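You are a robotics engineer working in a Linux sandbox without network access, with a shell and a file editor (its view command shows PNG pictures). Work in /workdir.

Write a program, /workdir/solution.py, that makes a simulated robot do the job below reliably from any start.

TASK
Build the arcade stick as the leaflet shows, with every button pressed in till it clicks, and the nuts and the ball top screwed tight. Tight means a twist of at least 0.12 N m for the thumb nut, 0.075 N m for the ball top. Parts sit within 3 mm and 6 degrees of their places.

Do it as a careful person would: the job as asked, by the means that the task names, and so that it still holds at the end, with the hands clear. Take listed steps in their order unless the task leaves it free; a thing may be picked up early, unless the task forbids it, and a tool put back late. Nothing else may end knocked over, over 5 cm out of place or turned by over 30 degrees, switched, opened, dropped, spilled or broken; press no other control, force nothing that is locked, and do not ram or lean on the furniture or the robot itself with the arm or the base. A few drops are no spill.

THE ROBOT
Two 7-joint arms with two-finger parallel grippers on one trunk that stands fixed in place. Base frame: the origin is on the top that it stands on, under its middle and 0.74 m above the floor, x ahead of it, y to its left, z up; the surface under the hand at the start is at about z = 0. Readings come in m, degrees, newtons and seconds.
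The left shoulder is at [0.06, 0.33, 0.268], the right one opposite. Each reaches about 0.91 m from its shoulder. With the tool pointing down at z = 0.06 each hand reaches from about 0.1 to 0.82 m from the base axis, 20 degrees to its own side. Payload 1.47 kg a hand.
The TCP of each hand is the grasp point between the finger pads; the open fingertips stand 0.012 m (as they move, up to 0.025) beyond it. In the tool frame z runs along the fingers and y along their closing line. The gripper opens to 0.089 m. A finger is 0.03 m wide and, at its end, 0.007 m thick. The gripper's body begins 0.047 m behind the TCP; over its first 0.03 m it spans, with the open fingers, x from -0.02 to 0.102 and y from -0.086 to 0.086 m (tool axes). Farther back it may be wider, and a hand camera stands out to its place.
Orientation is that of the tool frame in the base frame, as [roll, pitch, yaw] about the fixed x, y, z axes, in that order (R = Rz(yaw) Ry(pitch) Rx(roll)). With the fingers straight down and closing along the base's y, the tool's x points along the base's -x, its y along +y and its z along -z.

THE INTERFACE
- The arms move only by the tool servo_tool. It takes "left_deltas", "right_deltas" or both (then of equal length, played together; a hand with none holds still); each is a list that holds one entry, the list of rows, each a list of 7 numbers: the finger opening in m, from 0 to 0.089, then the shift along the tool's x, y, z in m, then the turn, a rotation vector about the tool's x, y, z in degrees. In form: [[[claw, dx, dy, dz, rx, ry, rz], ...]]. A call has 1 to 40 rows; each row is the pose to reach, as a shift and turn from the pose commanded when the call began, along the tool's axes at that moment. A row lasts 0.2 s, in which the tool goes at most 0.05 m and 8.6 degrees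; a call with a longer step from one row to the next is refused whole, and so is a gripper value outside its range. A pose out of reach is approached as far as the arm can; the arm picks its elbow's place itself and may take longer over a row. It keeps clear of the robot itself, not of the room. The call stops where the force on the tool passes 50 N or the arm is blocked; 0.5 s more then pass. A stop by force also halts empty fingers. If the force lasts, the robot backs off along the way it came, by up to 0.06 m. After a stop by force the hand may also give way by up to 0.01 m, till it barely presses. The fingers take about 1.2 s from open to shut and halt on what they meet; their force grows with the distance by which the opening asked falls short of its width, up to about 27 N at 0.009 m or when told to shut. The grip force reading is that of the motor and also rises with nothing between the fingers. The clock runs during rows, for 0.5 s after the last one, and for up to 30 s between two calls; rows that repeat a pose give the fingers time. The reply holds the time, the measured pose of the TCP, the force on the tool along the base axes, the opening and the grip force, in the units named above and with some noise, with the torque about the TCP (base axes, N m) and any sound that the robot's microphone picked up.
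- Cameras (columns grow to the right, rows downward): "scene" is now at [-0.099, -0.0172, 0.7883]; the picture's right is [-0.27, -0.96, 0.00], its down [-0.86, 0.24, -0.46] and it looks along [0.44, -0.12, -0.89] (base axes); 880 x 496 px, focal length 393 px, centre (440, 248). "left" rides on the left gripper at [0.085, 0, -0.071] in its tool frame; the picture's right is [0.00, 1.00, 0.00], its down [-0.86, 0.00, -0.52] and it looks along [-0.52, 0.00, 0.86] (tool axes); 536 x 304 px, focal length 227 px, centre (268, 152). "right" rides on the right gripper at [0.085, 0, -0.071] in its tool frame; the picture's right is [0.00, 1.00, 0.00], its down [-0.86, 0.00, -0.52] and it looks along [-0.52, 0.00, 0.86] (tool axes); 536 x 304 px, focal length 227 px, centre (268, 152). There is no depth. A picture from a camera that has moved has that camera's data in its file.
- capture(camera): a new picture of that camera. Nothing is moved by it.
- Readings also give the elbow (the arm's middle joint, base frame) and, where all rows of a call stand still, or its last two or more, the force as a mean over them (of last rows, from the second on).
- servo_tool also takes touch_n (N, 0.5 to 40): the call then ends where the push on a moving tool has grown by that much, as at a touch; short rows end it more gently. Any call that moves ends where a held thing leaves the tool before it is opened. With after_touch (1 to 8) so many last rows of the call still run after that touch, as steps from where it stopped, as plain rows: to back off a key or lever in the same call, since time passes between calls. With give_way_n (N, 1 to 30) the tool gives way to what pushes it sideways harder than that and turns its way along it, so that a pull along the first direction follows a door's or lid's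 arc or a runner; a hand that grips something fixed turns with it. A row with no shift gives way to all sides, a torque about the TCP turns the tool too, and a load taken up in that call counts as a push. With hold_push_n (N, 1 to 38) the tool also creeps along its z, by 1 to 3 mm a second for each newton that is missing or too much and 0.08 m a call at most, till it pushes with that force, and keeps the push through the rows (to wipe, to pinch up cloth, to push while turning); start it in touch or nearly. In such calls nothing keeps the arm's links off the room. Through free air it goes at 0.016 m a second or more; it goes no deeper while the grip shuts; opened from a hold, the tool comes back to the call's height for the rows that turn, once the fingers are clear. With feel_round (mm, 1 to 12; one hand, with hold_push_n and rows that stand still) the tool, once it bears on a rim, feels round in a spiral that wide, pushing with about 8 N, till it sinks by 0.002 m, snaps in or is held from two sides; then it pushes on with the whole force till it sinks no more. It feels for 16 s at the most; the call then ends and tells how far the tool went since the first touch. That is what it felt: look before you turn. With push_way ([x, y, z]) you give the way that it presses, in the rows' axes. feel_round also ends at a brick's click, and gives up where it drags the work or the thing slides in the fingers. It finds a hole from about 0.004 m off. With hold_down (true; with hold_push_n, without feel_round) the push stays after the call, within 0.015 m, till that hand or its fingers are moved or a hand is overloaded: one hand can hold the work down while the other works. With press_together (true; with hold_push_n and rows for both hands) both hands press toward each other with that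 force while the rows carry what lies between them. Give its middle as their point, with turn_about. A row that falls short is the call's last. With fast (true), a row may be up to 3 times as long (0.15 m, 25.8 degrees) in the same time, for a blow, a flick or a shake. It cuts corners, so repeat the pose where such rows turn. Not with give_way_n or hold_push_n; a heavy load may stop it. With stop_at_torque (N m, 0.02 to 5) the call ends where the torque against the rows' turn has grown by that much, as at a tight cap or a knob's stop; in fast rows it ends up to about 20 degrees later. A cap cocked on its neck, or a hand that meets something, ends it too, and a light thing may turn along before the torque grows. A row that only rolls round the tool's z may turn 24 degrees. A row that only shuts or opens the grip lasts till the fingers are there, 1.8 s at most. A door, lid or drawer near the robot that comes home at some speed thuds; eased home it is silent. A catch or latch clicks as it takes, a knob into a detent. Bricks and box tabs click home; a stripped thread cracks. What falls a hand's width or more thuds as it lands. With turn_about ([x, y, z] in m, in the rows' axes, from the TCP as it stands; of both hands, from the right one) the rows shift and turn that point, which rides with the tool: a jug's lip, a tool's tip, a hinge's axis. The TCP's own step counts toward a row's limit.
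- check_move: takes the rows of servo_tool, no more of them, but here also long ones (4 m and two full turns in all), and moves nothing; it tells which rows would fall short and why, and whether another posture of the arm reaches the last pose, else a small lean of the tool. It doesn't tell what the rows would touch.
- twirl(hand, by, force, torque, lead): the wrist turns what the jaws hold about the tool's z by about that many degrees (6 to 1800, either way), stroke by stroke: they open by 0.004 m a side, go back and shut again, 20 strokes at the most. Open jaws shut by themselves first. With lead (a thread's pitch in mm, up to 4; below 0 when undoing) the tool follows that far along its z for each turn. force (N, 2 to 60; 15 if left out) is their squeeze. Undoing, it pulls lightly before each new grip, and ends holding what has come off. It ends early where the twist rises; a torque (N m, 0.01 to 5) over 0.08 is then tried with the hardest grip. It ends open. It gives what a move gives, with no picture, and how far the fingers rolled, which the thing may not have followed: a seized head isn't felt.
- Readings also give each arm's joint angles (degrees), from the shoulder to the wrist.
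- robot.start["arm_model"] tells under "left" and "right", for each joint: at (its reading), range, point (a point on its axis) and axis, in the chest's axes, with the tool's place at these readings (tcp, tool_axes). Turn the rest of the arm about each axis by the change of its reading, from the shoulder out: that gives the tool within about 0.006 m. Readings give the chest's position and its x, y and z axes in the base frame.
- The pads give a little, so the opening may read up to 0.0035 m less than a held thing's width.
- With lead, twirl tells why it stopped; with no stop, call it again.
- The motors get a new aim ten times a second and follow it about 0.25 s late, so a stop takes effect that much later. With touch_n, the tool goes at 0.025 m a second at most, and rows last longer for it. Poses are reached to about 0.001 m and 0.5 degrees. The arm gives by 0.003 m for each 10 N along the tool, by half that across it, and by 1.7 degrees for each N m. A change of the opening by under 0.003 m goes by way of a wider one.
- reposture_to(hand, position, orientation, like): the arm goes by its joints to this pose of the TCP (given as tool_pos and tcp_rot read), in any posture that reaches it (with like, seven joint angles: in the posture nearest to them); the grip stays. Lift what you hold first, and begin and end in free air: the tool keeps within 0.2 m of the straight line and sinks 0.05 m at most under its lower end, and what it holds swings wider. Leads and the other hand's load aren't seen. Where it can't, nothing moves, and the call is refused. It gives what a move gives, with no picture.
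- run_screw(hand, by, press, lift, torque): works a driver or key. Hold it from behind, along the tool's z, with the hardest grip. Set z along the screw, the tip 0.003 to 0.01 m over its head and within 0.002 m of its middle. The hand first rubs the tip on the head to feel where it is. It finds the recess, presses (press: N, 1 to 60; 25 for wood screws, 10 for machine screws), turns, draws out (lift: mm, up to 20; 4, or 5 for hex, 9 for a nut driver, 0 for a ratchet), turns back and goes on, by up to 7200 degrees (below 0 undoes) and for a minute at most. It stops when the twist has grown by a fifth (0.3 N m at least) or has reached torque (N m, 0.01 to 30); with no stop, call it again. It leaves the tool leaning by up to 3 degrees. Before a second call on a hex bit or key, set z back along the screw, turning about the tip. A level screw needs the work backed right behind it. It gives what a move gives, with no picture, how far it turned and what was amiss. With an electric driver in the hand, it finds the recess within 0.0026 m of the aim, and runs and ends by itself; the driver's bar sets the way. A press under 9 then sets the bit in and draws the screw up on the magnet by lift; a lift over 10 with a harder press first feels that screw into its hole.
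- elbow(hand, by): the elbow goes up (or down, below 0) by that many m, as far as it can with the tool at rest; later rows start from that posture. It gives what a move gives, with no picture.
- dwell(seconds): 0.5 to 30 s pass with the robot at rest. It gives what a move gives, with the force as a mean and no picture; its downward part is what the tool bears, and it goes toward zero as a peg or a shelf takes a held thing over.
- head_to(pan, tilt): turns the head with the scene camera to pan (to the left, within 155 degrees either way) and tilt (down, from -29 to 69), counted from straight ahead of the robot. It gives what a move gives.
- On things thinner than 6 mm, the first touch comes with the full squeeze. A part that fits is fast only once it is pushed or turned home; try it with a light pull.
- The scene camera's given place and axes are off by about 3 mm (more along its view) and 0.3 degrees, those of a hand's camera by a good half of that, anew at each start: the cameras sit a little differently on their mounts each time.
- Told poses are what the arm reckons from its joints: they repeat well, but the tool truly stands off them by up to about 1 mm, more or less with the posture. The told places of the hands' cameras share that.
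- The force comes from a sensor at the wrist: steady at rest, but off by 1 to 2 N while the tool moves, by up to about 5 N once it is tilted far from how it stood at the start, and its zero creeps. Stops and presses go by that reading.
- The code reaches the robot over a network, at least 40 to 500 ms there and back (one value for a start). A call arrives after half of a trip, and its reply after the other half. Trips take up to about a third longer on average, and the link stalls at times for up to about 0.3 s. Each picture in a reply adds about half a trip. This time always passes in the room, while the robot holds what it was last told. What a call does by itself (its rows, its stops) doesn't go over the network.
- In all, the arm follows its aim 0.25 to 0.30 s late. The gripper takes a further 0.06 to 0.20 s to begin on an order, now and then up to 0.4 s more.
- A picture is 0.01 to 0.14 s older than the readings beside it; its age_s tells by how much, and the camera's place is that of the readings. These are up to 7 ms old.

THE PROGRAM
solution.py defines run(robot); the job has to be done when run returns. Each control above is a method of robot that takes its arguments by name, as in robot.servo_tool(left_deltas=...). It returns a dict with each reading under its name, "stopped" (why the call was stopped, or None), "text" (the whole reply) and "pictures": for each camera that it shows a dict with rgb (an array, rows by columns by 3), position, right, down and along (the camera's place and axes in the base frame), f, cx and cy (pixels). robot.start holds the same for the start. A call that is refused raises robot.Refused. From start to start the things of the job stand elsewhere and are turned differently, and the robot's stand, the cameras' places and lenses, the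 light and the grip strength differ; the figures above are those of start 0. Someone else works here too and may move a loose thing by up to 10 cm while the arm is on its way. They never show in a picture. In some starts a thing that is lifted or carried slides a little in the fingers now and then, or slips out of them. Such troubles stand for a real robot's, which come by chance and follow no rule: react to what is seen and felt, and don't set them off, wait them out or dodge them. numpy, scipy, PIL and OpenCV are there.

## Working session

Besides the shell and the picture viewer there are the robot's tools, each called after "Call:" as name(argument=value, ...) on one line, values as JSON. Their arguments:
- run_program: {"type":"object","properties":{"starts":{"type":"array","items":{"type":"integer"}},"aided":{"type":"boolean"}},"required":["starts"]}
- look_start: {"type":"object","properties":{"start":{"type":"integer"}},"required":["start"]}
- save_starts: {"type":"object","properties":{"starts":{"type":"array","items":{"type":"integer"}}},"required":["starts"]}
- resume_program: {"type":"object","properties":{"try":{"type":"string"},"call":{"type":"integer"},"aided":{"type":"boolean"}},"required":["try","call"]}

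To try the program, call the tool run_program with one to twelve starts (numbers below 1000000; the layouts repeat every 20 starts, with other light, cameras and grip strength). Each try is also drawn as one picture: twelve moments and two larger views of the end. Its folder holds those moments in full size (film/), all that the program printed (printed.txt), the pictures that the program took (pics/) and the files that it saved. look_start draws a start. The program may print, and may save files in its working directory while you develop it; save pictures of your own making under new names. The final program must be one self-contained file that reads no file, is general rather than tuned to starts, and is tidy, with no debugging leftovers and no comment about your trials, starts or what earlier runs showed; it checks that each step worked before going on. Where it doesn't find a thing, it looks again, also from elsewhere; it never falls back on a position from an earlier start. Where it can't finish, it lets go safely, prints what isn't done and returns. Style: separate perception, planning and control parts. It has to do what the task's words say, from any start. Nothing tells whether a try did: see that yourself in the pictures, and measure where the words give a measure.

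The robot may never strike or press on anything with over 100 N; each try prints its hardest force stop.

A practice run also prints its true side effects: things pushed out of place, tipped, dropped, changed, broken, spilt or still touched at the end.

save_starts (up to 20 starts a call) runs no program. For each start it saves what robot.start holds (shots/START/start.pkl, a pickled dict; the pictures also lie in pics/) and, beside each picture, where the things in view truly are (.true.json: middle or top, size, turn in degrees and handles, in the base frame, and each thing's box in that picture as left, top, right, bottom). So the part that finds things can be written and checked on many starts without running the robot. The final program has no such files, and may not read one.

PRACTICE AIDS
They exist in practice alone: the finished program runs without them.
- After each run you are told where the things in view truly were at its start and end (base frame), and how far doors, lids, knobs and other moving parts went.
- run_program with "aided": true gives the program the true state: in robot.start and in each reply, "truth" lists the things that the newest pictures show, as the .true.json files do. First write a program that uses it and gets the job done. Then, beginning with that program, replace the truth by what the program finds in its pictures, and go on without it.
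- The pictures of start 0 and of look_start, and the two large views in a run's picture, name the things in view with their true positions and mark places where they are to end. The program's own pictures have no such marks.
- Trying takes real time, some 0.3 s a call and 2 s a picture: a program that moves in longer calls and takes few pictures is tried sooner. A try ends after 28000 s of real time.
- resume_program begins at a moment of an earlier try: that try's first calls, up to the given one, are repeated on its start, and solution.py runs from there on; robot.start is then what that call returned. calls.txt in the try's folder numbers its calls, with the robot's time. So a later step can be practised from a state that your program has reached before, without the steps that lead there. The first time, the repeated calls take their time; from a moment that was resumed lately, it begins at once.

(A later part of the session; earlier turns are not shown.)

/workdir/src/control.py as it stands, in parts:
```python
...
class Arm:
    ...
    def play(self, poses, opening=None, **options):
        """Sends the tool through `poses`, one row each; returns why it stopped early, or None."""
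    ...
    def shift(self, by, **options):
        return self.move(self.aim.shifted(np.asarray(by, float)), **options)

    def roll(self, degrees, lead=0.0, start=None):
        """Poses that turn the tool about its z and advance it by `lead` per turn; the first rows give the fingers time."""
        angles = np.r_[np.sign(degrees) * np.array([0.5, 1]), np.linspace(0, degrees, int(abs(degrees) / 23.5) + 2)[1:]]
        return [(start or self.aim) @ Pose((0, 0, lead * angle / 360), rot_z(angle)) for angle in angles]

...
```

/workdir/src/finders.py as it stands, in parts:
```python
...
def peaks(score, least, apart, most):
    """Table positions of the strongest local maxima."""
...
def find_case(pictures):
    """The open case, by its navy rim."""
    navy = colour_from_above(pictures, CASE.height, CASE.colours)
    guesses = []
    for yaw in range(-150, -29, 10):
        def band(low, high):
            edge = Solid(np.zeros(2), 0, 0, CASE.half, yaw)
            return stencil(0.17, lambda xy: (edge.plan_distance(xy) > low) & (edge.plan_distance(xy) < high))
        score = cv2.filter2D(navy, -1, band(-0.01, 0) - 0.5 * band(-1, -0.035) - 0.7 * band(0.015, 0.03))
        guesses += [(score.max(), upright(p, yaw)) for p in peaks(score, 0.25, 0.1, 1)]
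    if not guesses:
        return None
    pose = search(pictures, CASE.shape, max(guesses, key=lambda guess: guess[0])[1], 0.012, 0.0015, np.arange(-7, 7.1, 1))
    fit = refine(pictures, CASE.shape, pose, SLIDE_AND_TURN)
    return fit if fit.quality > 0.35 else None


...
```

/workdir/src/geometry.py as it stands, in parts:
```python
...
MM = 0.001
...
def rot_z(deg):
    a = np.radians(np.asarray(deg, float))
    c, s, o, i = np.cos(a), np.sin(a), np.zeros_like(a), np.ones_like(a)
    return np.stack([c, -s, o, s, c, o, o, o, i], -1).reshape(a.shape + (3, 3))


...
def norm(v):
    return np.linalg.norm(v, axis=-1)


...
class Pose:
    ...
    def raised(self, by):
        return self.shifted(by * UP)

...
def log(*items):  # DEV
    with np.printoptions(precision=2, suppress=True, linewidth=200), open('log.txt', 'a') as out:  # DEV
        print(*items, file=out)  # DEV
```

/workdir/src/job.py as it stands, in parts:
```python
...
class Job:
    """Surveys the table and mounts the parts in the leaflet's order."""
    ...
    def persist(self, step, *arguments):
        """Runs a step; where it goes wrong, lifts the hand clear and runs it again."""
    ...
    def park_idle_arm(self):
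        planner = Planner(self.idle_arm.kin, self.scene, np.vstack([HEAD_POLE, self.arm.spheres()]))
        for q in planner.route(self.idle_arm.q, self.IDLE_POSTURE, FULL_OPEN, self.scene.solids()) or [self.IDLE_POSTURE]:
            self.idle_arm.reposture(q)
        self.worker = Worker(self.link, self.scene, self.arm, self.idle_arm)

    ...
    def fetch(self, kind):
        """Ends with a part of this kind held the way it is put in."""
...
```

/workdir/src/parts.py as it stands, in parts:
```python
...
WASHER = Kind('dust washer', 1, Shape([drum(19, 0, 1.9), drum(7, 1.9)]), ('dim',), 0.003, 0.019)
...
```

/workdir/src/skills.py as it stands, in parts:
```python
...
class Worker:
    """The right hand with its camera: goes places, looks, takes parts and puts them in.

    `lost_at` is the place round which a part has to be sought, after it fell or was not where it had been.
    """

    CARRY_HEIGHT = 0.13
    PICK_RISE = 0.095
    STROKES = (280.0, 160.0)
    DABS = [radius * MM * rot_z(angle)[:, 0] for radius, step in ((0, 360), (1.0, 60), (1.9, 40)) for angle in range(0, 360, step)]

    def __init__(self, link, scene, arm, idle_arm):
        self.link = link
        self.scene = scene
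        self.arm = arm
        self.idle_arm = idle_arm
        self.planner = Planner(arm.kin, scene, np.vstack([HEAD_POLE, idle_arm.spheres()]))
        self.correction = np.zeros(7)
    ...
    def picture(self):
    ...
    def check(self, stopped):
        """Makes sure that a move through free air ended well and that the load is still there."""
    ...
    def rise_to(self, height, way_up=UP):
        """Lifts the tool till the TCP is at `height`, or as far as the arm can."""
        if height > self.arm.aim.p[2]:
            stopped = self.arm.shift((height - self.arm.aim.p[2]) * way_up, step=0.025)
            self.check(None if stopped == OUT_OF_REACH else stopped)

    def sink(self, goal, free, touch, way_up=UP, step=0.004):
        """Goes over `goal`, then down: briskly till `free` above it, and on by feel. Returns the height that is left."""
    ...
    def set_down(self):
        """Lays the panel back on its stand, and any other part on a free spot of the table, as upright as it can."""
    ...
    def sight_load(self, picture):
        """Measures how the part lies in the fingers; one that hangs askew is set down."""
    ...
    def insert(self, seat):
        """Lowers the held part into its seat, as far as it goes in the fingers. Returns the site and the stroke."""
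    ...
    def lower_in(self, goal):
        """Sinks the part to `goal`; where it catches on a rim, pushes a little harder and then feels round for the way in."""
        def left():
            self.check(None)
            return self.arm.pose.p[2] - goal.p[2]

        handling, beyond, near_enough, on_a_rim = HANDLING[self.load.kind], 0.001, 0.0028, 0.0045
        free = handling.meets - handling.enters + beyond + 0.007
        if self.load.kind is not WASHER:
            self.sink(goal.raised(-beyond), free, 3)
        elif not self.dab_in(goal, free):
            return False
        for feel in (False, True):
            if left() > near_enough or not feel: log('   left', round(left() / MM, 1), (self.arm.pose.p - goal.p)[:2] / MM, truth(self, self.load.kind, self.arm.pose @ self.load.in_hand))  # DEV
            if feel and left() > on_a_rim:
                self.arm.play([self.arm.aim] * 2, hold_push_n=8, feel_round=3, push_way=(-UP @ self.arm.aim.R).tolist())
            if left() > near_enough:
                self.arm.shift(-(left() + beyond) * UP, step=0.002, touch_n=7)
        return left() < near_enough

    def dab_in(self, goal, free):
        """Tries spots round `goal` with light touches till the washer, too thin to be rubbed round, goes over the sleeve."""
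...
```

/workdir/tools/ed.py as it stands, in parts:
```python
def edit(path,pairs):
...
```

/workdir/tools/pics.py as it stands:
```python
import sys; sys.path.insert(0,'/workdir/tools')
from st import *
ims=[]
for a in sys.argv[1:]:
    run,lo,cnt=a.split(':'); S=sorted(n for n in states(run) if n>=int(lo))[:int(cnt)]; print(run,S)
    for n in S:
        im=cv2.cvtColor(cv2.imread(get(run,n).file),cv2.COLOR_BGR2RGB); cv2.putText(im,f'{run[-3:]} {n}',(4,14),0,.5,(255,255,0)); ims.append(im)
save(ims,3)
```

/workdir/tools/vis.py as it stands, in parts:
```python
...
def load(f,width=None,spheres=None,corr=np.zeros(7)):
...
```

View /workdir/view/m.png

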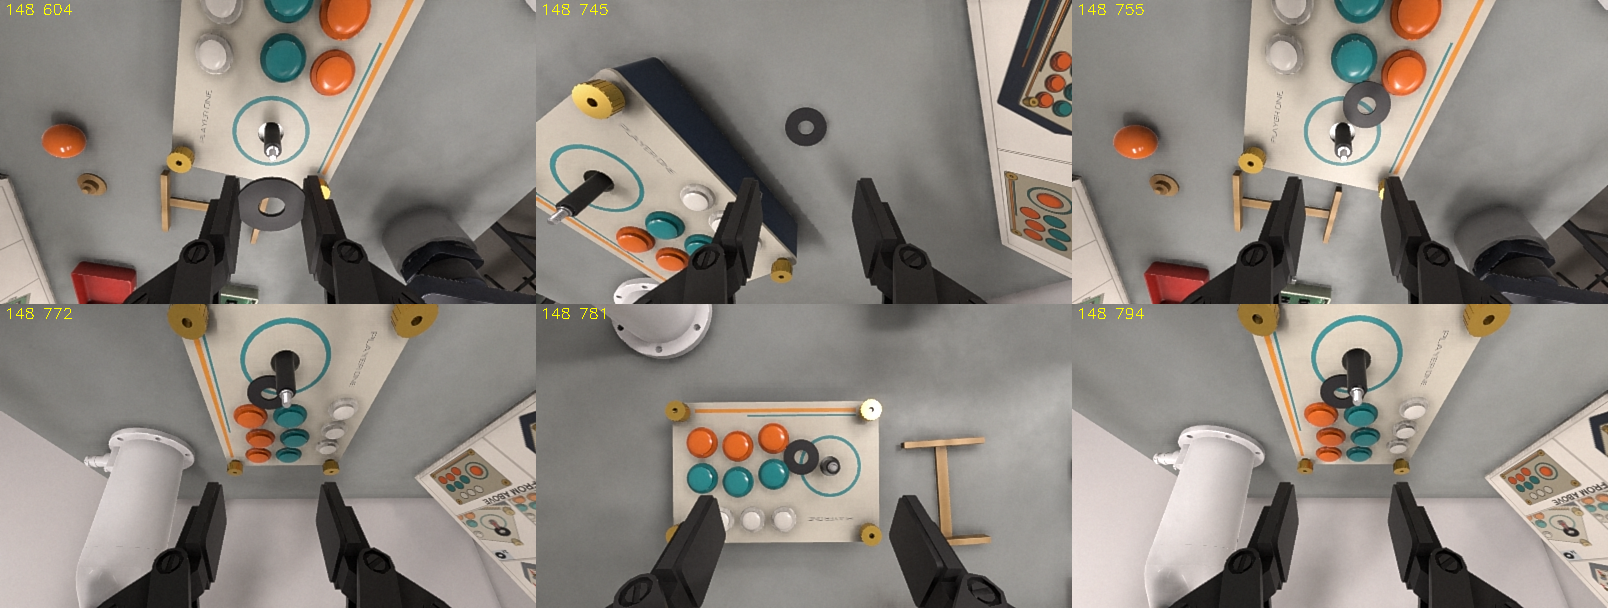

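```bash
cd /workdir; ls exp; cat tools/build.py; cat tools/ed.py; grep -n "def fingertip" -A8 src/robot_model.py; f=$(ls -t exp/*.py | head -1); echo $f; cat $f
```

```text
corner.py
drag.py
drag2.py
drag3.py
drops.py
lift.py
probe.py
slips.py
"""build.py [dev] : concatenates src into solution.py; without 'dev' strips the DEV lines."""
import sys,re
dev='dev' in sys.argv
order='geometry robot_model parts vision finders scene planning grasps control skills job'.split()
head='"""Builds the arcade stick with the right arm, guided by its hand camera and its sense of touch."""\n'
out=[]
for name in order:
    lines=open(f'/workdir/src/{name}.py').read().split('\n')
    lines=[l for l in lines if not re.match(r'from (%s) import \*'%'|'.join(order),l)]
    if not dev: lines=[l for l in lines if not l.rstrip().endswith('# DEV')]
    out.append('\n'.join(lines).strip('\n'))
text=head+'\n\n\n'.join(out)+'\n'
for a in sys.argv[1:]:
    if a.endswith('.py'): text+='\n\n'+open(a).read()
compile(text,'solution.py','exec')
open('/workdir/solution.py','w').write(text); print(len(text.split('\n')),'lines')
def edit(path,pairs):
    path='/workdir/src/'+path; s=open(path).read()
    for a,b in pairs:
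        if isinstance(a,tuple):
            assert s.count(a[0])==1,(path,a[0],s.count(a[0])); i=s.index(a[0]); j=s.index(a[1],i) if a[1] else len(s); s=s[:i]+b+s[j:]
        else:
            assert s.count(a)==1,(path,a,s.count(a)); s=s.replace(a,b)
    open(path,'w').write(s)
12:def fingertip(width):
13-    """How far the fingertips stand beyond the TCP at this opening."""
14-    return np.sqrt(0.055 ** 2 - (width / 2 - 0.0095) ** 2) - 0.0305
15-
16-
17-def sphere_chain(a, b, radius):
18-    """Rows of x, y, z, radius (m) that fill a capsule given in mm."""
19-    a, b = np.array(a, float), np.array(b, float)
20-    steps = np.linspace(0, 1, int(np.ceil(norm(b - a) / radius)) + 1)[:, None]
exp/drag3.py
TIME_CAP=400
def run(robot):
    job=Job(robot); job.park_idle_arm(); job.persist(job.survey); w=job.worker; sc=job.scene
    others=[p.pose.p for p in sorted(sc.of_kind(TEAL),key=lambda x:x.pose.p[0])[1:]]
    sc.candidates=lambda kind:[p for p in sc.of_kind(kind) if all(norm(p.pose.p-o)>.012 for o in others)]
    log('STEP',job.link.calls,job.link.reply['time'])
    try:
        job.persist(job.fetch,TEAL); log('FETCHED',job.link.reply['time']); w.sight_load(w.picture()); w.set_down(); print('taken',job.link.reply['time'])
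    except Trouble as e: print('gave up',e)
```

```bash
cd /workdir; cp -r src backup/src_1345; cat > /tmp/sim.py <<'E'
import numpy as np
rng=np.random.default_rng(0)
def ring(): return np.array([r*np.array([np.cos(np.radians(a)),np.sin(np.radians(a))]) for r,s in ((0,360),(1,60),(1.9,40)) for a in range(0,360,s)])
def sun(c,n=16,p=.5): return np.array([c*k**p*np.array([np.cos(2.4*k),np.sin(2.4*k)]) for k in range(n)])
G=np.array([(x,y) for x in np.arange(-2.5,2.51,.1) for y in np.arange(-2.5,2.51,.1)])
def trial(P,r,bayes=False):
    h=rng.normal(size=2)*(0.45 if rng.random()<.85 else 1.0)
    w=np.exp(-.5*(G**2).sum(1)/.7**2)
    for k in range(16):
        a=G[w.argmax()] if bayes else P[k]
        l=a+rng.normal(size=2)*.4
        if np.linalg.norm(l-h)<r: return k+1
        w=w*(1-0.9*np.exp(-.5*((G-l)**2).sum(1)/.55**2))
    return 99
for r in (.5,.7):
  for name,P,b in [('ring',ring(),0),('sun.3',sun(.3),0),('sun.35',sun(.35),0),('sun.4',sun(.4),0),('lin',sun(.1,16,1),0),('bayes',None,1)]:
    t=np.array([trial(P,r,b) for _ in range(1500)]); print(r,name,'fail',(t>16).mean().round(3),'mean',np.minimum(t,16).mean().round(2))
E
python3 /tmp/sim.py
```

```text
0.5 ring fail 0.377 mean 8.23
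0.5 sun.3 fail 0.121 mean 5.59
0.5 sun.35 fail 0.157 mean 5.91
0.5 sun.4 fail 0.189 mean 6.05
0.5 lin fail 0.123 mean 5.3
0.5 bayes fail 0.102 mean 5.2
0.7 ring fail 0.115 mean 4.5
0.7 sun.3 fail 0.048 mean 3.53
0.7 sun.35 fail 0.041 mean 3.3
0.7 sun.4 fail 0.039 mean 3.3
0.7 lin fail 0.043 mean 3.37
0.7 bayes fail 0.031 mean 2.96
```

```bash
cd /workdir; cat > /tmp/e.py <<'E'
import sys; sys.path.insert(0,'/workdir/tools')
from ed import edit
edit('finders.py',[("peaks(score, 0.25, 0.1, 1)]","peaks(score, 0.1, 0.1, 1)]"),
 ("key=lambda guess: guess[0])[1], 0.012, 0.0015, np.arange(-7, 7.1, 1))","key=lambda guess: guess[0])[1], 0.024, 0.0015, np.arange(-7, 7.1, 1))")])
edit('skills.py',[("    DABS = [radius * MM * rot_z(angle)[:, 0] for radius, step in ((0, 360), (1.0, 60), (1.9, 40)) for angle in range(0, 360, step)]",
 "    DABS = [0.35 * MM * np.sqrt(k) * rot_z(137.5 * k)[:, 0] for k in range(18)]"),
("""        if self.load.kind is not WASHER:
            self.sink(goal.raised(-beyond), free, 3)
        elif not self.dab_in(goal, free):
            return False
""","""        if self.load.kind is WASHER:
            return self.dab_in(goal, free)
        self.sink(goal.raised(-beyond), free, 3)
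""")])
E
python3 /tmp/e.py
cat > exp/washer.py <<'E'
TIME_CAP=900
def run(robot):
    job=Job(robot); job.park_idle_arm(); job.persist(job.survey); w=job.worker; sc=job.scene; arm=w.arm
    job.persist(job.fetch,WASHER); sc.upset.add(WASHER); w.set_down()
    plain=arm.grip
    for squeeze in (0.012,0.005,0.012,0.005,0.008,0.012,0.005,0.008):
        arm.grip=lambda o,s=squeeze: plain(0.0375-s if abs(o-0.0255)<1e-6 else o)
        log('STEP',squeeze,job.link.calls,job.link.reply['time']); t0=None
        try:
            job.fetch(WASHER); t0=job.link.reply['time']; ws=[arm.width]
            for k in range(2):
                for d in ((0,0.04,0),(0,-0.04,0),(0,0,-0.06),(0,0,0.06)):
                    w.check(arm.shift(d,step=0.02)); ws.append(arm.width)
                w.check(arm.play(arm.roll(40*(1-2*k))))
                w.sight_load(w.picture())
            print('squeeze',squeeze,'held',round(job.link.reply['time']-t0),ws,job.link.reply['right_finger_force']); w.set_down()
        except Trouble as e:
            print('squeeze',squeeze,'LOST',e,t0 and round(job.link.reply['time']-t0)); w.rise_to(0.15)
E
python3 tools/build.py dev exp/washer.py
```

```text
2599 lines
```

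Call:
run_program(starts=[148,147,144])

```text
start 148: the program ran to its end; ended at 587 s after 296 calls; force stops 0; side effects: none; picture: runs/049_start148/film.png
truly, at the start (base frame, m): encoder board middle [0.482, 0.117, 0.006], turned -80.0 degrees; lever unit middle [0.436, -0.165, 0.042], turned 156.0 degrees; control panel middle [0.293, 0.029, 0.014], turned 4.0 degrees; shaft sleeve middle [0.497, 0.051, 0.019], turned 23.0 degrees; dust washer middle [0.447, 0.031, 0.011], turned 87.0 degrees; thumb nut middle [0.418, -0.417, 0.008], turned 175.0 degrees; thumb nut middle [0.343, -0.345, 0.008], turned 143.0 degrees; thumb nut middle [0.232, -0.533, 0.008], turned 56.0 degrees; orange button middle [0.488, -0.235, 0.014], turned -15.0 degrees; orange button middle [0.382, -0.277, 0.014], turned 148.0 degrees; teal button middle [0.245, -0.429, 0.014], turned 79.0 degrees; teal button middle [0.339, -0.402, 0.014], turned -69.0 degrees; teal button middle [0.38, -0.484, 0.014], turned 93.0 degrees; white button middle [0.178, -0.419, 0.014], turned -52.0 degrees; white button middle [0.307, -0.552, 0.014], turned 71.0 degrees; ball top middle [0.458, -0.038, 0.016], turned 27.0 degrees
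truly, at the end (base frame, m): encoder board middle [0.482, 0.117, 0.006], turned -80.0 degrees; lever unit middle [0.436, -0.165, 0.042], turned 156.0 degrees; control panel middle [0.293, 0.029, 0.014], turned 4.0 degrees; shaft sleeve middle [0.497, 0.051, 0.019], turned 23.0 degrees; dust washer middle [0.455, -0.315, 0.001], turned 127.0 degrees; thumb nut middle [0.418, -0.417, 0.008], turned 175.0 degrees; thumb nut middle [0.343, -0.345, 0.008], turned 143.0 degrees; thumb nut middle [0.098, -0.167, 0.008], turned -118.0 degrees; orange button middle [0.488, -0.235, 0.014], turned -15.0 degrees; orange button middle [0.382, -0.277, 0.014], turned 148.0 degrees; orange button middle [0.067, -0.517, 0.014], turned -172.0 degrees; teal button middle [0.339, -0.402, 0.014], turned -69.0 degrees; teal button middle [0.38, -0.484, 0.014], turned 93.0 degrees; white button middle [0.092, -0.111, 0.014], turned -176.0 degrees; ball top middle [0.458, -0.038, 0.016], turned 27.0 degrees; arcade stick leaflet middle [0.646, -0.231, 0.133], turned -91.0 degrees
squeeze 0.012 LOST the dust washer slipped out of the fingers 3
squeeze 0.005 LOST the dust washer slipped out of the fingers None
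squeeze 0.012 LOST the dust washer slipped out of the fingers None
squeeze 0.005 LOST the dust washer slipped out of the fingers None
squeeze 0.008 held 19 [0.0352, 0.0352, 0.0352, 0.0352, 0.0352, 0.0352, 0.0352, 0.0352, 0.0352] 21.4
squeeze 0.012 LOST the dust washer slipped out of the fingers None
squeeze 0.005 LOST the dust washer slipped out of the fingers None
squeeze 0.008 held 20 [0.0352, 0.0352, 0.0352, 0.0352, 0.0352, 0.0352, 0.0352, 0.0352, 0.0352] 21.7

start 147: the program ran to its end; ended at 513 s after 330 calls; force stops 0; side effects: none; picture: runs/049_start147/film.png
truly, at the start (base frame, m): encoder board middle [0.389, 0.134, 0.006], turned -122.0 degrees; lever unit middle [0.405, -0.122, 0.042], turned -62.0 degrees; control panel middle [0.196, 0.048, 0.014], turned 5.0 degrees; shaft sleeve middle [0.499, -0.232, 0.019], turned -145.0 degrees; dust washer middle [0.499, -0.086, 0.011], turned 93.0 degrees; thumb nut middle [0.409, -0.514, 0.008], turned -176.0 degrees; thumb nut middle [0.319, -0.401, 0.008], turned -86.0 degrees; thumb nut middle [0.28, -0.326, 0.008], turned -113.0 degrees; orange button middle [0.418, -0.362, 0.014], turned -88.0 degrees; orange button middle [0.09, -0.221, 0.014], turned 83.0 degrees; teal button middle [0.303, -0.457, 0.014], turned 78.0 degrees; teal button middle [0.447, -0.279, 0.014], turned 21.0 degrees; white button middle [0.037, -0.177, 0.014], turned 36.0 degrees; white button middle [0.416, -0.461, 0.014], turned 97.0 degrees; white button middle [0.15, -0.189, 0.014], turned -29.0 degrees; ball top middle [0.404, -0.222, 0.016], turned -169.0 degrees
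truly, at the end (base frame, m): encoder board middle [0.389, 0.134, 0.006], turned -122.0 degrees; lever unit middle [0.405, -0.122, 0.042], turned -62.0 degrees; control panel middle [0.196, 0.048, 0.014], turned 5.0 degrees; shaft sleeve middle [0.499, -0.232, 0.019], turned -145.0 degrees; dust washer middle [0.455, 0.0, 0.001], turned -160.0 degrees; thumb nut middle [0.409, -0.514, 0.008], turned -176.0 degrees; thumb nut middle [0.319, -0.401, 0.008], turned -86.0 degrees; thumb nut middle [0.28, -0.326, 0.008], turned -113.0 degrees; orange button middle [0.235, -0.347, 0.014], turned -1.0 degrees; orange button middle [0.418, -0.362, 0.014], turned -88.0 degrees; orange button middle [0.09, -0.221, 0.014], turned 83.0 degrees; teal button middle [0.303, -0.457, 0.014], turned 78.0 degrees; teal button middle [0.16, -0.379, 0.014], turned 172.0 degrees; teal button middle [0.447, -0.279, 0.014], turned 21.0 degrees; white button middle [0.037, -0.177, 0.014], turned 36.0 degrees; white button middle [0.416, -0.461, 0.014], turned 97.0 degrees
squeeze 0.012 LOST the dust washer slipped out of the fingers 2
squeeze 0.005 held 16 [0.0363, 0.0363, 0.0363, 0.0363, 0.0363, 0.0363, 0.0363, 0.0363, 0.0363] 9.3
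squeeze 0.012 LOST the dust washer slipped out of the fingers 2
squeeze 0.005 LOST the dust washer slipped out of the fingers None
squeeze 0.008 LOST the dust washer slipped out of the fingers None
squeeze 0.012 LOST the dust washer slipped out of the fingers None
squeeze 0.005 held 16 [0.0361, 0.0361, 0.0361, 0.0361, 0.0361, 0.0361, 0.0361, 0.0361, 0.0361] 7.0
squeeze 0.008 held 16 [0.0352, 0.0352, 0.0352, 0.0352, 0.0352, 0.0352, 0.0352, 0.0352, 0.0352] 12.2

start 144: the program ran to its end; ended at 627 s after 378 calls; force stops 0; side effects: none; picture: runs/049_start144/film.png
truly, at the start (base frame, m): encoder board middle [0.4, 0.024, 0.006], turned -28.0 degrees; lever unit middle [0.411, -0.181, 0.042], turned -137.0 degrees; control panel middle [0.178, -0.057, 0.014], turned -5.0 degrees; shaft sleeve middle [0.423, -0.48, 0.019], turned 9.0 degrees; dust washer middle [0.502, -0.126, 0.011], turned 98.0 degrees; thumb nut middle [0.337, -0.436, 0.008], turned 177.0 degrees; thumb nut middle [0.264, -0.511, 0.008], turned -162.0 degrees; thumb nut middle [0.045, -0.493, 0.008], turned 20.0 degrees; thumb nut middle [0.282, -0.426, 0.008], turned 119.0 degrees; orange button middle [0.506, -0.361, 0.014], turned 178.0 degrees; orange button middle [0.194, -0.503, 0.014], turned -121.0 degrees; orange button middle [0.343, -0.647, 0.014], turned 130.0 degrees; teal button middle [0.483, -0.493, 0.014], turned -56.0 degrees; teal button middle [0.537, -0.584, 0.014], turned 57.0 degrees; teal button middle [0.13, -0.584, 0.014], turned 164.0 degrees; white button middle [0.197, -0.593, 0.014], turned -140.0 degrees
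truly, at the end (base frame, m): encoder board middle [0.4, 0.024, 0.006], turned -28.0 degrees; lever unit middle [0.394, -0.198, 0.042], turned -104.0 degrees; control panel middle [0.178, -0.057, 0.014], turned -5.0 degrees; shaft sleeve middle [0.423, -0.48, 0.019], turned 9.0 degrees; dust washer middle [0.419, -0.121, 0.001], turned -6.0 degrees; thumb nut middle [0.337, -0.436, 0.008], turned 177.0 degrees; thumb nut middle [0.045, -0.493, 0.008], turned 20.0 degrees; orange button middle [0.506, -0.361, 0.014], turned 178.0 degrees; teal button middle [0.483, -0.493, 0.014], turned -56.0 degrees; teal button middle [0.537, -0.584, 0.014], turned 57.0 degrees; teal button middle [0.13, -0.584, 0.014], turned 164.0 degrees; white button middle [0.404, -0.296, 0.014], turned -64.0 degrees; ball top middle [0.503, -0.193, 0.016], turned 93.0 degrees; washer stand middle [0.502, -0.126, 0.008], turned 98.0 degrees; arcade stick case middle [0.265, -0.28, 0.031], turned -90.0 degrees; panel rest middle [0.178, -0.057, 0.006], turned -5.0 degrees
squeeze 0.012 LOST the dust washer slipped out of the fingers 2
squeeze 0.005 held 16 [0.0376, 0.0376, 0.0376, 0.0376, 0.0376, 0.0376, 0.0376, 0.0376, 0.0376] 16.0
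squeeze 0.012 LOST the dust washer slipped out of the fingers None
squeeze 0.005 held 16 [0.0363, 0.0363, 0.0363, 0.0363, 0.0363, 0.0363, 0.0363, 0.0363, 0.0363] 14.5
squeeze 0.008 held 17 [0.0353, 0.0353, 0.0353, 0.0353, 0.0353, 0.0353, 0.0353, 0.0353, 0.0353] 21.9
squeeze 0.012 LOST the dust washer slipped out of the fingers 5
squeeze 0.005 LOST the dust washer slipped out of the fingers None
squeeze 0.008 LOST the dust washer slipped out of the fingers None
```

```bash
cd /workdir; for r in runs/049_*; do echo == $r; grep -E "STEP|approach|grip|held |left the|touch" $r/log.txt | cut -c1-140; done | head -170; sed -n 1,16p src/robot_model.py
```

```text
== runs/049_start144
 approach dust washer [ 501.34 -127.21   10.  ]  0 1.3 0.0375 0.014 0.0 None
   grip 0.0376 [ 0.44 -0.44 -0.22]
     # 49 servo_tool 89.2 ['stopped in row 5 touch'] [ 0.3 -0.5  0.7]
STEP 0.012 51 92.1
 approach dust washer [439.22 -74.06   0.  ]  0 0.4 0.0375 0.014 0.0 None
     # 70 servo_tool 125.4 ['stopped in row 6 touch'] [ 0.3 -0.3  0.8]
   grip 0.0372 [0.87 0.07 2.88]
     # 73 servo_tool 129.7 ['stopped in row 2 (right hand): the held thing left the tool'] [-0.1  0.8 -0.1]
STEP 0.005 75 132.2
 approach dust washer [450.27 -72.63   0.  ]  0 0.4 0.0375 0.014 0.0 None
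   grip 0.0376 [0.41 0.14 2.68]
   held [-0.01  0.16 -0.  ] [449.76 -72.33  92.2 ] -39.1 lean 0.1 0.74 0.85 
   held [-0.63  0.24  0.  ] [448.81 -72.84  92.2 ] 0.6 lean 0.1 0.8 0.85 
     # 115 servo_tool 192.4 ['stopped in row 4 touch'] [-0.1 -0.5  0.4]
STEP 0.012 117 195.3
 approach dust washer [439.77 -74.67   0.  ]  0 0.4 0.0375 0.014 0.0 None
   grip 0.0376 [1.05 0.28 2.78]
     # 138 servo_tool 229.8 ['stopped in row 4 (right hand): the held thing left the tool'] [ 0.7 -0.2 -0.3]
STEP 0.005 140 232.3
 approach dust washer [397.16 -81.42   0.  ]  0 1.4 0.0375 0.014 0.0 None
   grip 0.0363 [0.88 0.2  2.78]
   held [-0.41 -0.69  0.  ] [397.59 -80.45  91.6 ] 65.3 lean 0.1 0.71 0.81 
   held [ 0.   -0.02  0.  ] [396.63 -80.65  91.8 ] 104.9 lean 0.1 0.76 0.81 
     # 180 servo_tool 292.5 ['stopped in row 5 touch'] [ 0.2 -0.3  0.5]
STEP 0.008 182 295.4
 approach dust washer [ 347.9  -107.88    0.  ]  0 0.8 0.0375 0.014 0.0 None
     # 201 servo_tool 329.3 ['stopped in row 6 touch'] [ 0.6 -0.4  0.2]
   grip 0.0353 [0.69 0.03 2.88]
   held [-0.57  0.58 -0.  ] [ 347.49 -107.96   91.7 ] -129.4 lean 0.1 0.68 0.8 
   held [ 0.34 -0.27  0.  ] [ 347.51 -107.46   92.3 ] -89.8 lean 0.0 0.77 0.78 
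STEP 0.012 224 362.1
 approach dust washer [ 399.61 -132.3     0.  ]  0 1.1 0.0375 0.014 0.0 None
     # 243 servo_tool 398.8 ['stopped in row 5 touch'] [ 0.  -0.3  3.4]
 approach dust washer [ 399.62 -132.37    0.  ]  0 1.3 0.0375 0.014 0.0 None
     # 263 servo_tool 436.2 ['stopped in row 3 touch'] [-0.6  0.   4.2]
 approach dust washer [ 393.44 -121.33    0.  ]  0 1.3 0.0375 0.014 0.0 None
   grip 0.038 [0.44 0.37 2.78]
     # 289 servo_tool 480.1 ['stopped in row 3 (right hand): the held thing left the tool'] [ 0.1 -1.5 -1.8]
STEP 0.005 291 482.8
 approach dust washer [ 414.37 -115.34    0.  ]  0 1.3 0.0375 0.014 0.0 None
     # 310 servo_tool 513.9 ['stopped in row 4 touch'] [0.6 1.1 4.1]
 approach dust washer [ 414.51 -115.37    0.  ]  0 1.7 0.0375 0.014 0.0 None
     # 330 servo_tool 545.8 ['stopped in row 3 touch'] [ 1.7 -0.6  4.3]
 approach dust washer [ 413.89 -115.6     0.  ]  0 1.6 0.0375 0.014 0.0 None
   grip 0.0376 [0.97 0.28 2.68]
     # 352 servo_tool 582.3 ['stopped in row 3 (right hand): the held thing left the tool'] [ 1.3 -0.4  0.3]
STEP 0.008 354 585.2
 approach dust washer [ 410.17 -117.38    0.  ]  0 1.3 0.0375 0.014 0.0 None
   grip 0.0376 [1.21 0.33 2.68]
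     # 376 servo_tool 624.6 ['stopped in row 4 (right hand): the held thing left the tool'] [0.5 0.3 0. ]
== runs/049_start147
 approach dust washer [486.83 -81.    10.  ]  0 1.2 0.0375 0.014 0.0 None
 approach dust washer [498.19 -86.19   0.  ]  0 1.1 0.0375 0.014 0.0 None
   grip 0.0376 [-0.1   0.33  2.48]
     # 73 servo_tool 131.0 ['stopped in row 5 touch'] [-0.1 -0.2  0.2]
STEP 0.012 75 133.8
 approach dust washer [454.76 -29.46   0.  ]  0 0.4 0.0375 0.014 0.0 None
   grip 0.0381 [ 0.21 -0.32  2.68]
     # 97 servo_tool 167.4 ['stopped in row 2 (right hand): the held thing left the tool'] [-0.8  1.1 -0.1]
STEP 0.005 99 169.9
 approach dust washer [449.68 -37.     0.  ]  0 0.4 0.0375 0.014 0.0 None
   grip 0.0363 [-0.1   0.13  2.48]
   held [-3.7  -0.69 10.41] [450.69 -33.35  81.71] -40.0 lean 0.1 0.75 0.96 
   held [ 0.65 -0.48 -0.  ] [449.84 -35.54  82.3 ] -0.2 lean 0.0 0.76 0.94 
STEP 0.012 141 230.3
 approach dust washer [454.05 -30.72   0.  ]  0 0.4 0.0375 0.014 0.0 None
   grip 0.0381 [0.13 0.52 2.88]
     # 163 servo_tool 264.3 ['stopped in row 2 (right hand): the held thing left the tool'] [-0.7  1.  -0.5]
STEP 0.005 165 266.8
 approach dust washer [462.59  -0.79   0.  ]  0 0.3 0.0375 0.014 0.0 None
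   grip 0.0352 [ 0.51 -0.13  2.58]
STEP 0.008 188 302.3
 approach dust washer [461.89  -1.3    0.  ]  0 0.3 0.0375 0.014 0.0 None
   grip 0.0381 [1.09 0.72 2.78]
     # 221 servo_tool 356.8 ['stopped in row 3 (right hand): the held thing left the tool'] [0.6 0.6 1.2]
STEP 0.012 223 359.6
 approach dust washer [463.93  -0.22   0.  ]  0 0.3 0.0375 0.014 0.0 None
   grip 0.0367 [0.91 0.4  2.48]
     # 244 servo_tool 392.3 ['stopped in row 4 (right hand): the held thing left the tool'] [1.1 1.5 2. ]
STEP 0.005 246 395.2
 approach dust washer [462.62   2.07   0.  ]  0 0.3 0.0375 0.014 0.0 None
   grip 0.0361 [0.88 0.42 2.38]
   held [-3.2   0.75 11.  ] [461.2    0.89  81.2 ] -39.2 lean 0.0 0.79 0.97 
   held [-0.54  0.14  0.  ] [461.86   1.99  81.5 ] 0.5 lean 0.0 0.8 0.96 
STEP 0.008 288 453.5
 approach dust washer [455.21   0.05   0.  ]  0 0.3 0.0375 0.014 0.0 None
   grip 0.0356 [ 0.52 -0.36  2.88]
   held [-2.68 -0.35 10.4 ] [457.13   2.05  82.  ] -40.0 lean 0.2 0.66 0.94 
   held [ 0.08 -0.2   0.  ] [456.42   0.55  81.3 ] -0.5 lean 0.2 0.71 0.92 
== runs/049_start148
 approach dust washer [447.4   33.76  10.  ]  0 0.8 0.0375 0.014 0.0 None
   grip 0.0369 [-0.19 -0.14 -0.22]
     # 49 servo_tool 103.2 ['stopped in row 5 touch'] [-0.9  0.   0.9]
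STEP 0.012 51 106.5
 approach dust washer [ 454.89 -314.5     0.  ]  0 1.1 0.0375 0.014 0.0 None
   grip 0.038 [1.19 1.64 3.28]
     # 73 servo_tool 151.8 ['stopped in row 2 (right hand): the held thing left the tool'] [-0.3  1.6 -0.1]
STEP 0.005 75 154.9
 approach dust washer [ 459.87 -328.7     0.  ]  0 1.2 0.0375 0.014 0.0 None
     # 94 servo_tool 194.7 ['stopped in row 6 touch'] [-0.1  0.   0.3]
   grip 0.0372 [0.33 0.   3.08]
     # 96 servo_tool 198.0 ['stopped in row 4 (right hand): the held thing left the tool'] [-0.6  0.1  0. ]
STEP 0.012 98 201.4
 approach dust washer [ 456.35 -323.03    0.  ]  0 1.1 0.0375 0.014 0.0 None
     # 117 servo_tool 242.4 ['stopped in row 6 touch'] [-0.4  0.1  0.8]
   grip 0.0369 [ 0.43 -0.57  3.48]
     # 119 servo_tool 246.4 ['stopped in row 4 (right hand): the held thing left the tool'] [ 0.3 -1.8  0.1]
STEP 0.005 121 249.5
 approach dust washer [ 488.23 -317.61    0.  ]  0 1.8 0.0375 0.014 0.0 None
   grip 0.038 [ 1.36 -0.01  2.58]
     # 142 servo_tool 291.1 ['stopped in row 4 (right hand): the held thing left the tool'] [2.1 0.9 3.2]
STEP 0.008 144 294.5
 approach dust washer [ 495.59 -313.05    0.  ]  0 1.5 0.0375 0.014 0.0 None
   grip 0.0352 [1.15 0.53 3.58]
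   held [ 0.21  0.34 -0.  ] [ 494.39 -311.55   91.2 ] -39.6 lean 0.1 0.8 0.78 
   held [-0.3   0.05 -0.  ] [ 494.1  -312.57   91.61] -0.1 lean 0.3 0.82 0.79 
     # 184 servo_tool 365.0 ['stopped in row 5 touch'] [-0.2  0.1  1.3]
STEP 0.012 186 368.3
 approach dust washer [ 454.67 -315.22    0.  ]  0 1.1 0.0375 0.014 0.0 None
     # 205 servo_tool 411.1 ['stopped in row 6 touch'] [-0.6  0.3  1.6]
   grip 0.026 [1.12 0.03 3.58]
 approach dust washer [ 505.31 -287.35    0.  ]  0 3.5 0.0375 0.014 0.0 None
     # 227 servo_tool 458.5 ['stopped in row 6 touch'] [-0.5 -0.6  1.3]
   grip 0.0372 [ 0.77 -0.43  2.78]
STEP 0.005 231 464.9
 approach dust washer [ 504.09 -289.23    0.  ]  0 0.8 0.0375 0.014 0.0 None
   grip 0.0372 [0.08 0.04 2.68]
STEP 0.008 254 510.4
 approach dust washer [ 510.04 -275.91    0.  ]  0 5.1 0.0375 0.014 0.0 None
   grip 0.0352 [ 1.7  -0.    2.98]
   held [-0.59  1.42  0.  ] [ 510.85 -274.83   91.81] -85.1 lean 0.2 0.79 0.78 
   held [-0.2  -0.06  0.  ] [ 510.52 -274.65   92.01] -45.6 lean 0.1 0.81 0.78 
     # 294 servo_tool 582.5 ['stopped in row 4 touch'] [ 0.3 -0.2  1. ]
from geometry import *
# ============================================================================
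# The robot's build
# ============================================================================

FULL_OPEN = 0.089
SHUT = 0.004
FINGER_HALF_WIDTH = 0.015
CAMERA_IN_TOOL = Pose([0.085, 0.0, -0.071], [[0, -0.8567, -0.5158], [1, 0, 0], [0, -0.5158, 0.8567]])


def fingertip(width):
    """How far the fingertips stand beyond the TCP at this opening."""
    return np.sqrt(0.055 ** 2 - (width / 2 - 0.0095) ** 2) - 0.0305
```

```bash
cd /workdir; grep -H calibration runs/04[789]_*/log.txt | awk -F: '!s[$1]++' | cut -c6-140; sed -n 10,50p runs/049_start147/log.txt | cut -c1-200; python3 tools/pics.py 049_start147:40:5 049_start147:119:4
```

```text
047_start128/log.txt:calibration [ 0.37  0.01  1.37 -0.07  0.07  0.04  0.12] [293.3   29.19  12.  ] 3.8191379808897743 0.93328776219108
047_start129/log.txt:calibration [-0.05  0.76  1.39 -0.05  0.01  0.01  0.03] [ 223.11 -118.95   12.  ] -25.881223806503563 0.8940297421
047_start130/log.txt:calibration [-0.76  1.56  1.35 -0.01  0.05  0.04  0.2 ] [ 224.08 -162.71   12.  ] -2.619767537773896 0.90298076936
047_start131/log.txt:calibration [ 0.99  0.45  2.55  0.11  0.03 -0.    0.25] [ 191.26 -126.45   12.  ] 0.5588838247969575 0.93099106717
047_start132/log.txt:calibration [-0.83 -0.84  0.92  0.1  -0.05 -0.01  0.04] [210.39 145.91  12.  ] -5.080627342203633 0.92068245209605
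047_start133/log.txt:calibration [ 1.69  0.42 -0.2  -0.1   0.08  0.02 -0.07] [274.11 -35.41  12.  ] 1.1881298929108886 0.93447015192661
047_start134/log.txt:calibration [ 1.11 -1.   -0.05 -0.02  0.01 -0.01 -0.18] [246.81 195.75  12.  ] -0.5544673675693068 0.9326130595493
047_start135/log.txt:calibration [-0.2   0.07  2.08 -0.    0.01  0.01  0.14] [ 198.72 -163.71   12.  ] -5.764608483815606 0.91616256065
047_start136/log.txt:calibration [ 0.31 -1.62  1.77  0.12 -0.07 -0.05  0.19] [252.62 -26.28  12.  ] -14.00369424186149 0.93022007251834
047_start137/log.txt:calibration [ 0.71  0.43 -0.07  0.08  0.06  0.03  0.08] [201.04  97.6   12.  ] -7.183591456107032 0.93415398571303
047_start138/log.txt:calibration [ 0.63 -0.99  1.21  0.03  0.05  0.02  0.12] [232.14 -64.07  12.  ] 4.7584125965073305 0.87796093155709
047_start139/log.txt:calibration [-0.29  0.79 -3.5   0.05  0.14  0.09 -0.18] [231.71 166.55  12.  ] -27.490609800553873 0.9033495099556
048_start140/log.txt:calibration [-0.19 -0.88 -0.61 -0.04 -0.08 -0.04 -0.04] [282.56 132.3   12.  ] 2.9310288725566926 0.90674745682683
048_start141/log.txt:calibration [-1.26  0.31  0.96 -0.04 -0.11 -0.04 -0.02] [195.98  62.57  12.  ] -18.822467024819428 0.9191671533852
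048_start142/log.txt:calibration [ 0.64 -1.08 -1.6   0.06  0.02  0.   -0.06] [ 224.27 -145.43   12.  ] 2.340738021861423 0.914747739872
048_start143/log.txt:calibration [ 0.5   0.28 -0.87  0.07 -0.06 -0.04  0.02] [ 196.19 -105.62   12.  ] -25.58588159853175 0.92926621150
048_start144/log.txt:calibration [ 0.37 -1.1  -1.67  0.08 -0.01 -0.01 -0.05] [177.47 -57.99  12.  ] -5.369767666337514 0.91277804095171
048_start145/log.txt:calibration [ 0.75  0.6  -0.03 -0.03  0.02 -0.    0.01] [202.97 -60.71  12.  ] -5.61135501349816 0.917455835863447
048_start146/log.txt:calibration [ 1.07 -0.14 -0.36 -0.05  0.06  0.02  0.02] [ 244.85 -114.61   12.  ] -5.821007113731293 0.89256801308
048_start147/log.txt:calibration [ 1.29 -3.62  6.72  0.    0.07  0.02  0.3 ] [195.79  47.86   0.  ] 4.9626948692209005 0.92117931930082
048_start148/log.txt:calibration [-1.75 -0.89 -3.37  0.07  0.    0.03 -0.13] [293.88  29.75  12.  ] 3.6437198385384084 0.91737100783666
048_start149/log.txt:calibration [-0.98  0.83 -1.02 -0.02 -0.05 -0.01 -0.02] [ 224.7  -119.34   12.  ] -26.222402211842972 0.9264925710
048_start150/log.txt:calibration [-1.46 -0.97 -1.57 -0.    0.02  0.04 -0.08] [ 224.15 -163.03   12.  ] -2.5536326284033604 0.9118878223
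048_start151/log.txt:calibration [ 1.36  1.29 -0.71 -0.01  0.03 -0.    0.  ] [ 190.35 -126.12   12.  ] 0.5902932232442162 0.88763517188
049_start144/log.txt:calibration [ 0.16 -1.19 -1.83  0.07  0.01  0.    0.01] [177.32 -57.97  12.  ] -5.382609957063778 0.91209085286496
049_start147/log.txt:calibration [ 1.47 -3.6   6.83  0.01  0.08  0.02  0.3 ] [195.79  47.84   0.  ] 4.9906066087397685 0.93478360009669
049_start148/log.txt:calibration [-1.7  -0.85 -3.26  0.06 -0.    0.03 -0.16] [293.98  29.73  12.  ] 3.6387180672765695 0.92267905320824
  picture 35 58.4 [226.9  15.8 142.4] [ 20. -13.  44. 142.  12.  48.  75.]
calibration [ 1.47 -3.6   6.83  0.01  0.08  0.02  0.3 ] [195.79  47.84   0.  ] 4.9906066087397685 0.9347836000966989 0.8756260434056762
  picture 40 75.0 [386.2  70.4 185.5] [  32.   30.   12.   84.   15.   89. -139.]
  picture 43 80.3 [ 386.  -164.5  185.2] [ -42.   15.   67.  116.   -0.   86. -153.]
room -0.589320844632137 [[0.036999999999976614, 0.36299999999997, 0.5325000000000004], [-0.4355000000000133, 0.0004999999999777335, 0.5375000000000005]] case [ 262.96 -186.81    0.  ] -90.116258170854
   lever unit 1 [(397, -125, np.float64(0.72))]
   encoder board 1 [(382, 131, np.float64(0.76))]
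   thumb nut 4 [(291, -330, np.float64(0.9)), (413, -511, np.float64(0.86)), (269, -331, np.float64(0.94)), (160, -513, np.float64(0.99)), (313, -392, np.float64(1.03))]
   teal button 3 [(290, -449, np.float64(1.08)), (153, -373, np.float64(0.93)), (437, -276, np.float64(1.02))]
   orange button 3 [(85, -213, np.float64(0.96)), (232, -340, np.float64(0.99)), (408, -356, np.float64(0.98))]
   white button 3 [(144, -190, np.float64(1.01)), (34, -170, np.float64(0.97)), (406, -451, np.float64(1.0))]
   shaft sleeve 1 [(500, -223, np.float64(1.16))]
   dust washer 1 [(487, -81, np.float64(1.06))]
   ball top 1 [(397, -220, np.float64(0.7))]
 approach dust washer [486.83 -81.    10.  ]  0 1.2 0.0375 0.014 0.0 None
  picture 47 86.7 [487.  -81.2 126.3] [   7.   13.   24.  120.   -7.   48. -145.]
   not there
SEEK dust washer [486.83 -81.  ] 47
  picture 51 92.9 [523.1 -81.2 185.5] [  10.   40.   20.   69.    2.  100. -152.]
   strays dust washer [(493, -86, 0, 0, 0.72, 1.0), (493, -86, 0, 0, 0.72, 1.0), (493, -86, 10, 0, 0.55, 1.0)]
  picture 54 99.0 [470.6 -86.  109.1] [   7.   12.   25.  125.   -7.   45. -144.]
  picture 57 103.5 [493.2 -63.5 108.9] [ 10.  17.  23. 117.  -9.  47. -52.]
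  picture 60 107.8 [515.5 -86.7 109. ] [ 16.  18.  12. 116.  -5.  47.  32.]
   identify dust washer [498.19 -86.19  -1.23] axis [-0.03  0.02  1.  ] 2.0 0.74 1.0
    
 approach dust washer [498.19 -86.19   0.  ]  0 1.1 0.0375 0.014 0.0 None
  picture 64 114.5 [498.  -86.6 117.3] [ 28.  14.   1. 119.  -0.  47. 120.]
   fallen seen [ 0.21 -0.54  0.  ] 0.71 1.0
   seen [498.4  -86.73   0.  ] 0.0 2.0 
   grip 0.0376 [-0.1   0.33  2.48]
  picture 71 125.8 [454.6 -30.1 119.5] [ 34.  13.   4. 120.  -1.  47. 129.]
     # 73 servo_tool 131.0 ['stopped in row 5 touch'] [-0.1 -0.2  0.2]
   set down [454.7  -29.88   0.  ] 0 0 fall -0.0
STEP 0.012 75 133.8
SEEK dust washer [454.7  -29.88] 75
  picture 79 138.7 [418.1 -30.1 185. ] [ 20.  -9.  25. 142. -38.  30.  76.]
   strays dust washer [(461, -30, 12, 34, 0.67, 1.0)]
  picture 82 144.0 [479.8 -41.8 121. ] [  9.  17.  27. 117. -10.  49.  72.]
  picture 85 148.7 [471.4 -10.6 120.6] [ 16.  18.  23. 114.  -9.  50. -16.]
  picture 88 153.2 [440.9 -19.  121.5] [   7.   14.   33.  121.  -11.   48. -103.]
   identify dust washer [454.76 -29.46 -11.53] axis [ 0.01 -0.01  1.  ] 0.6 0.47 1.0
049_start147 [40, 43, 47, 51, 54]
049_start147 [127, 134, 137, 145]
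```

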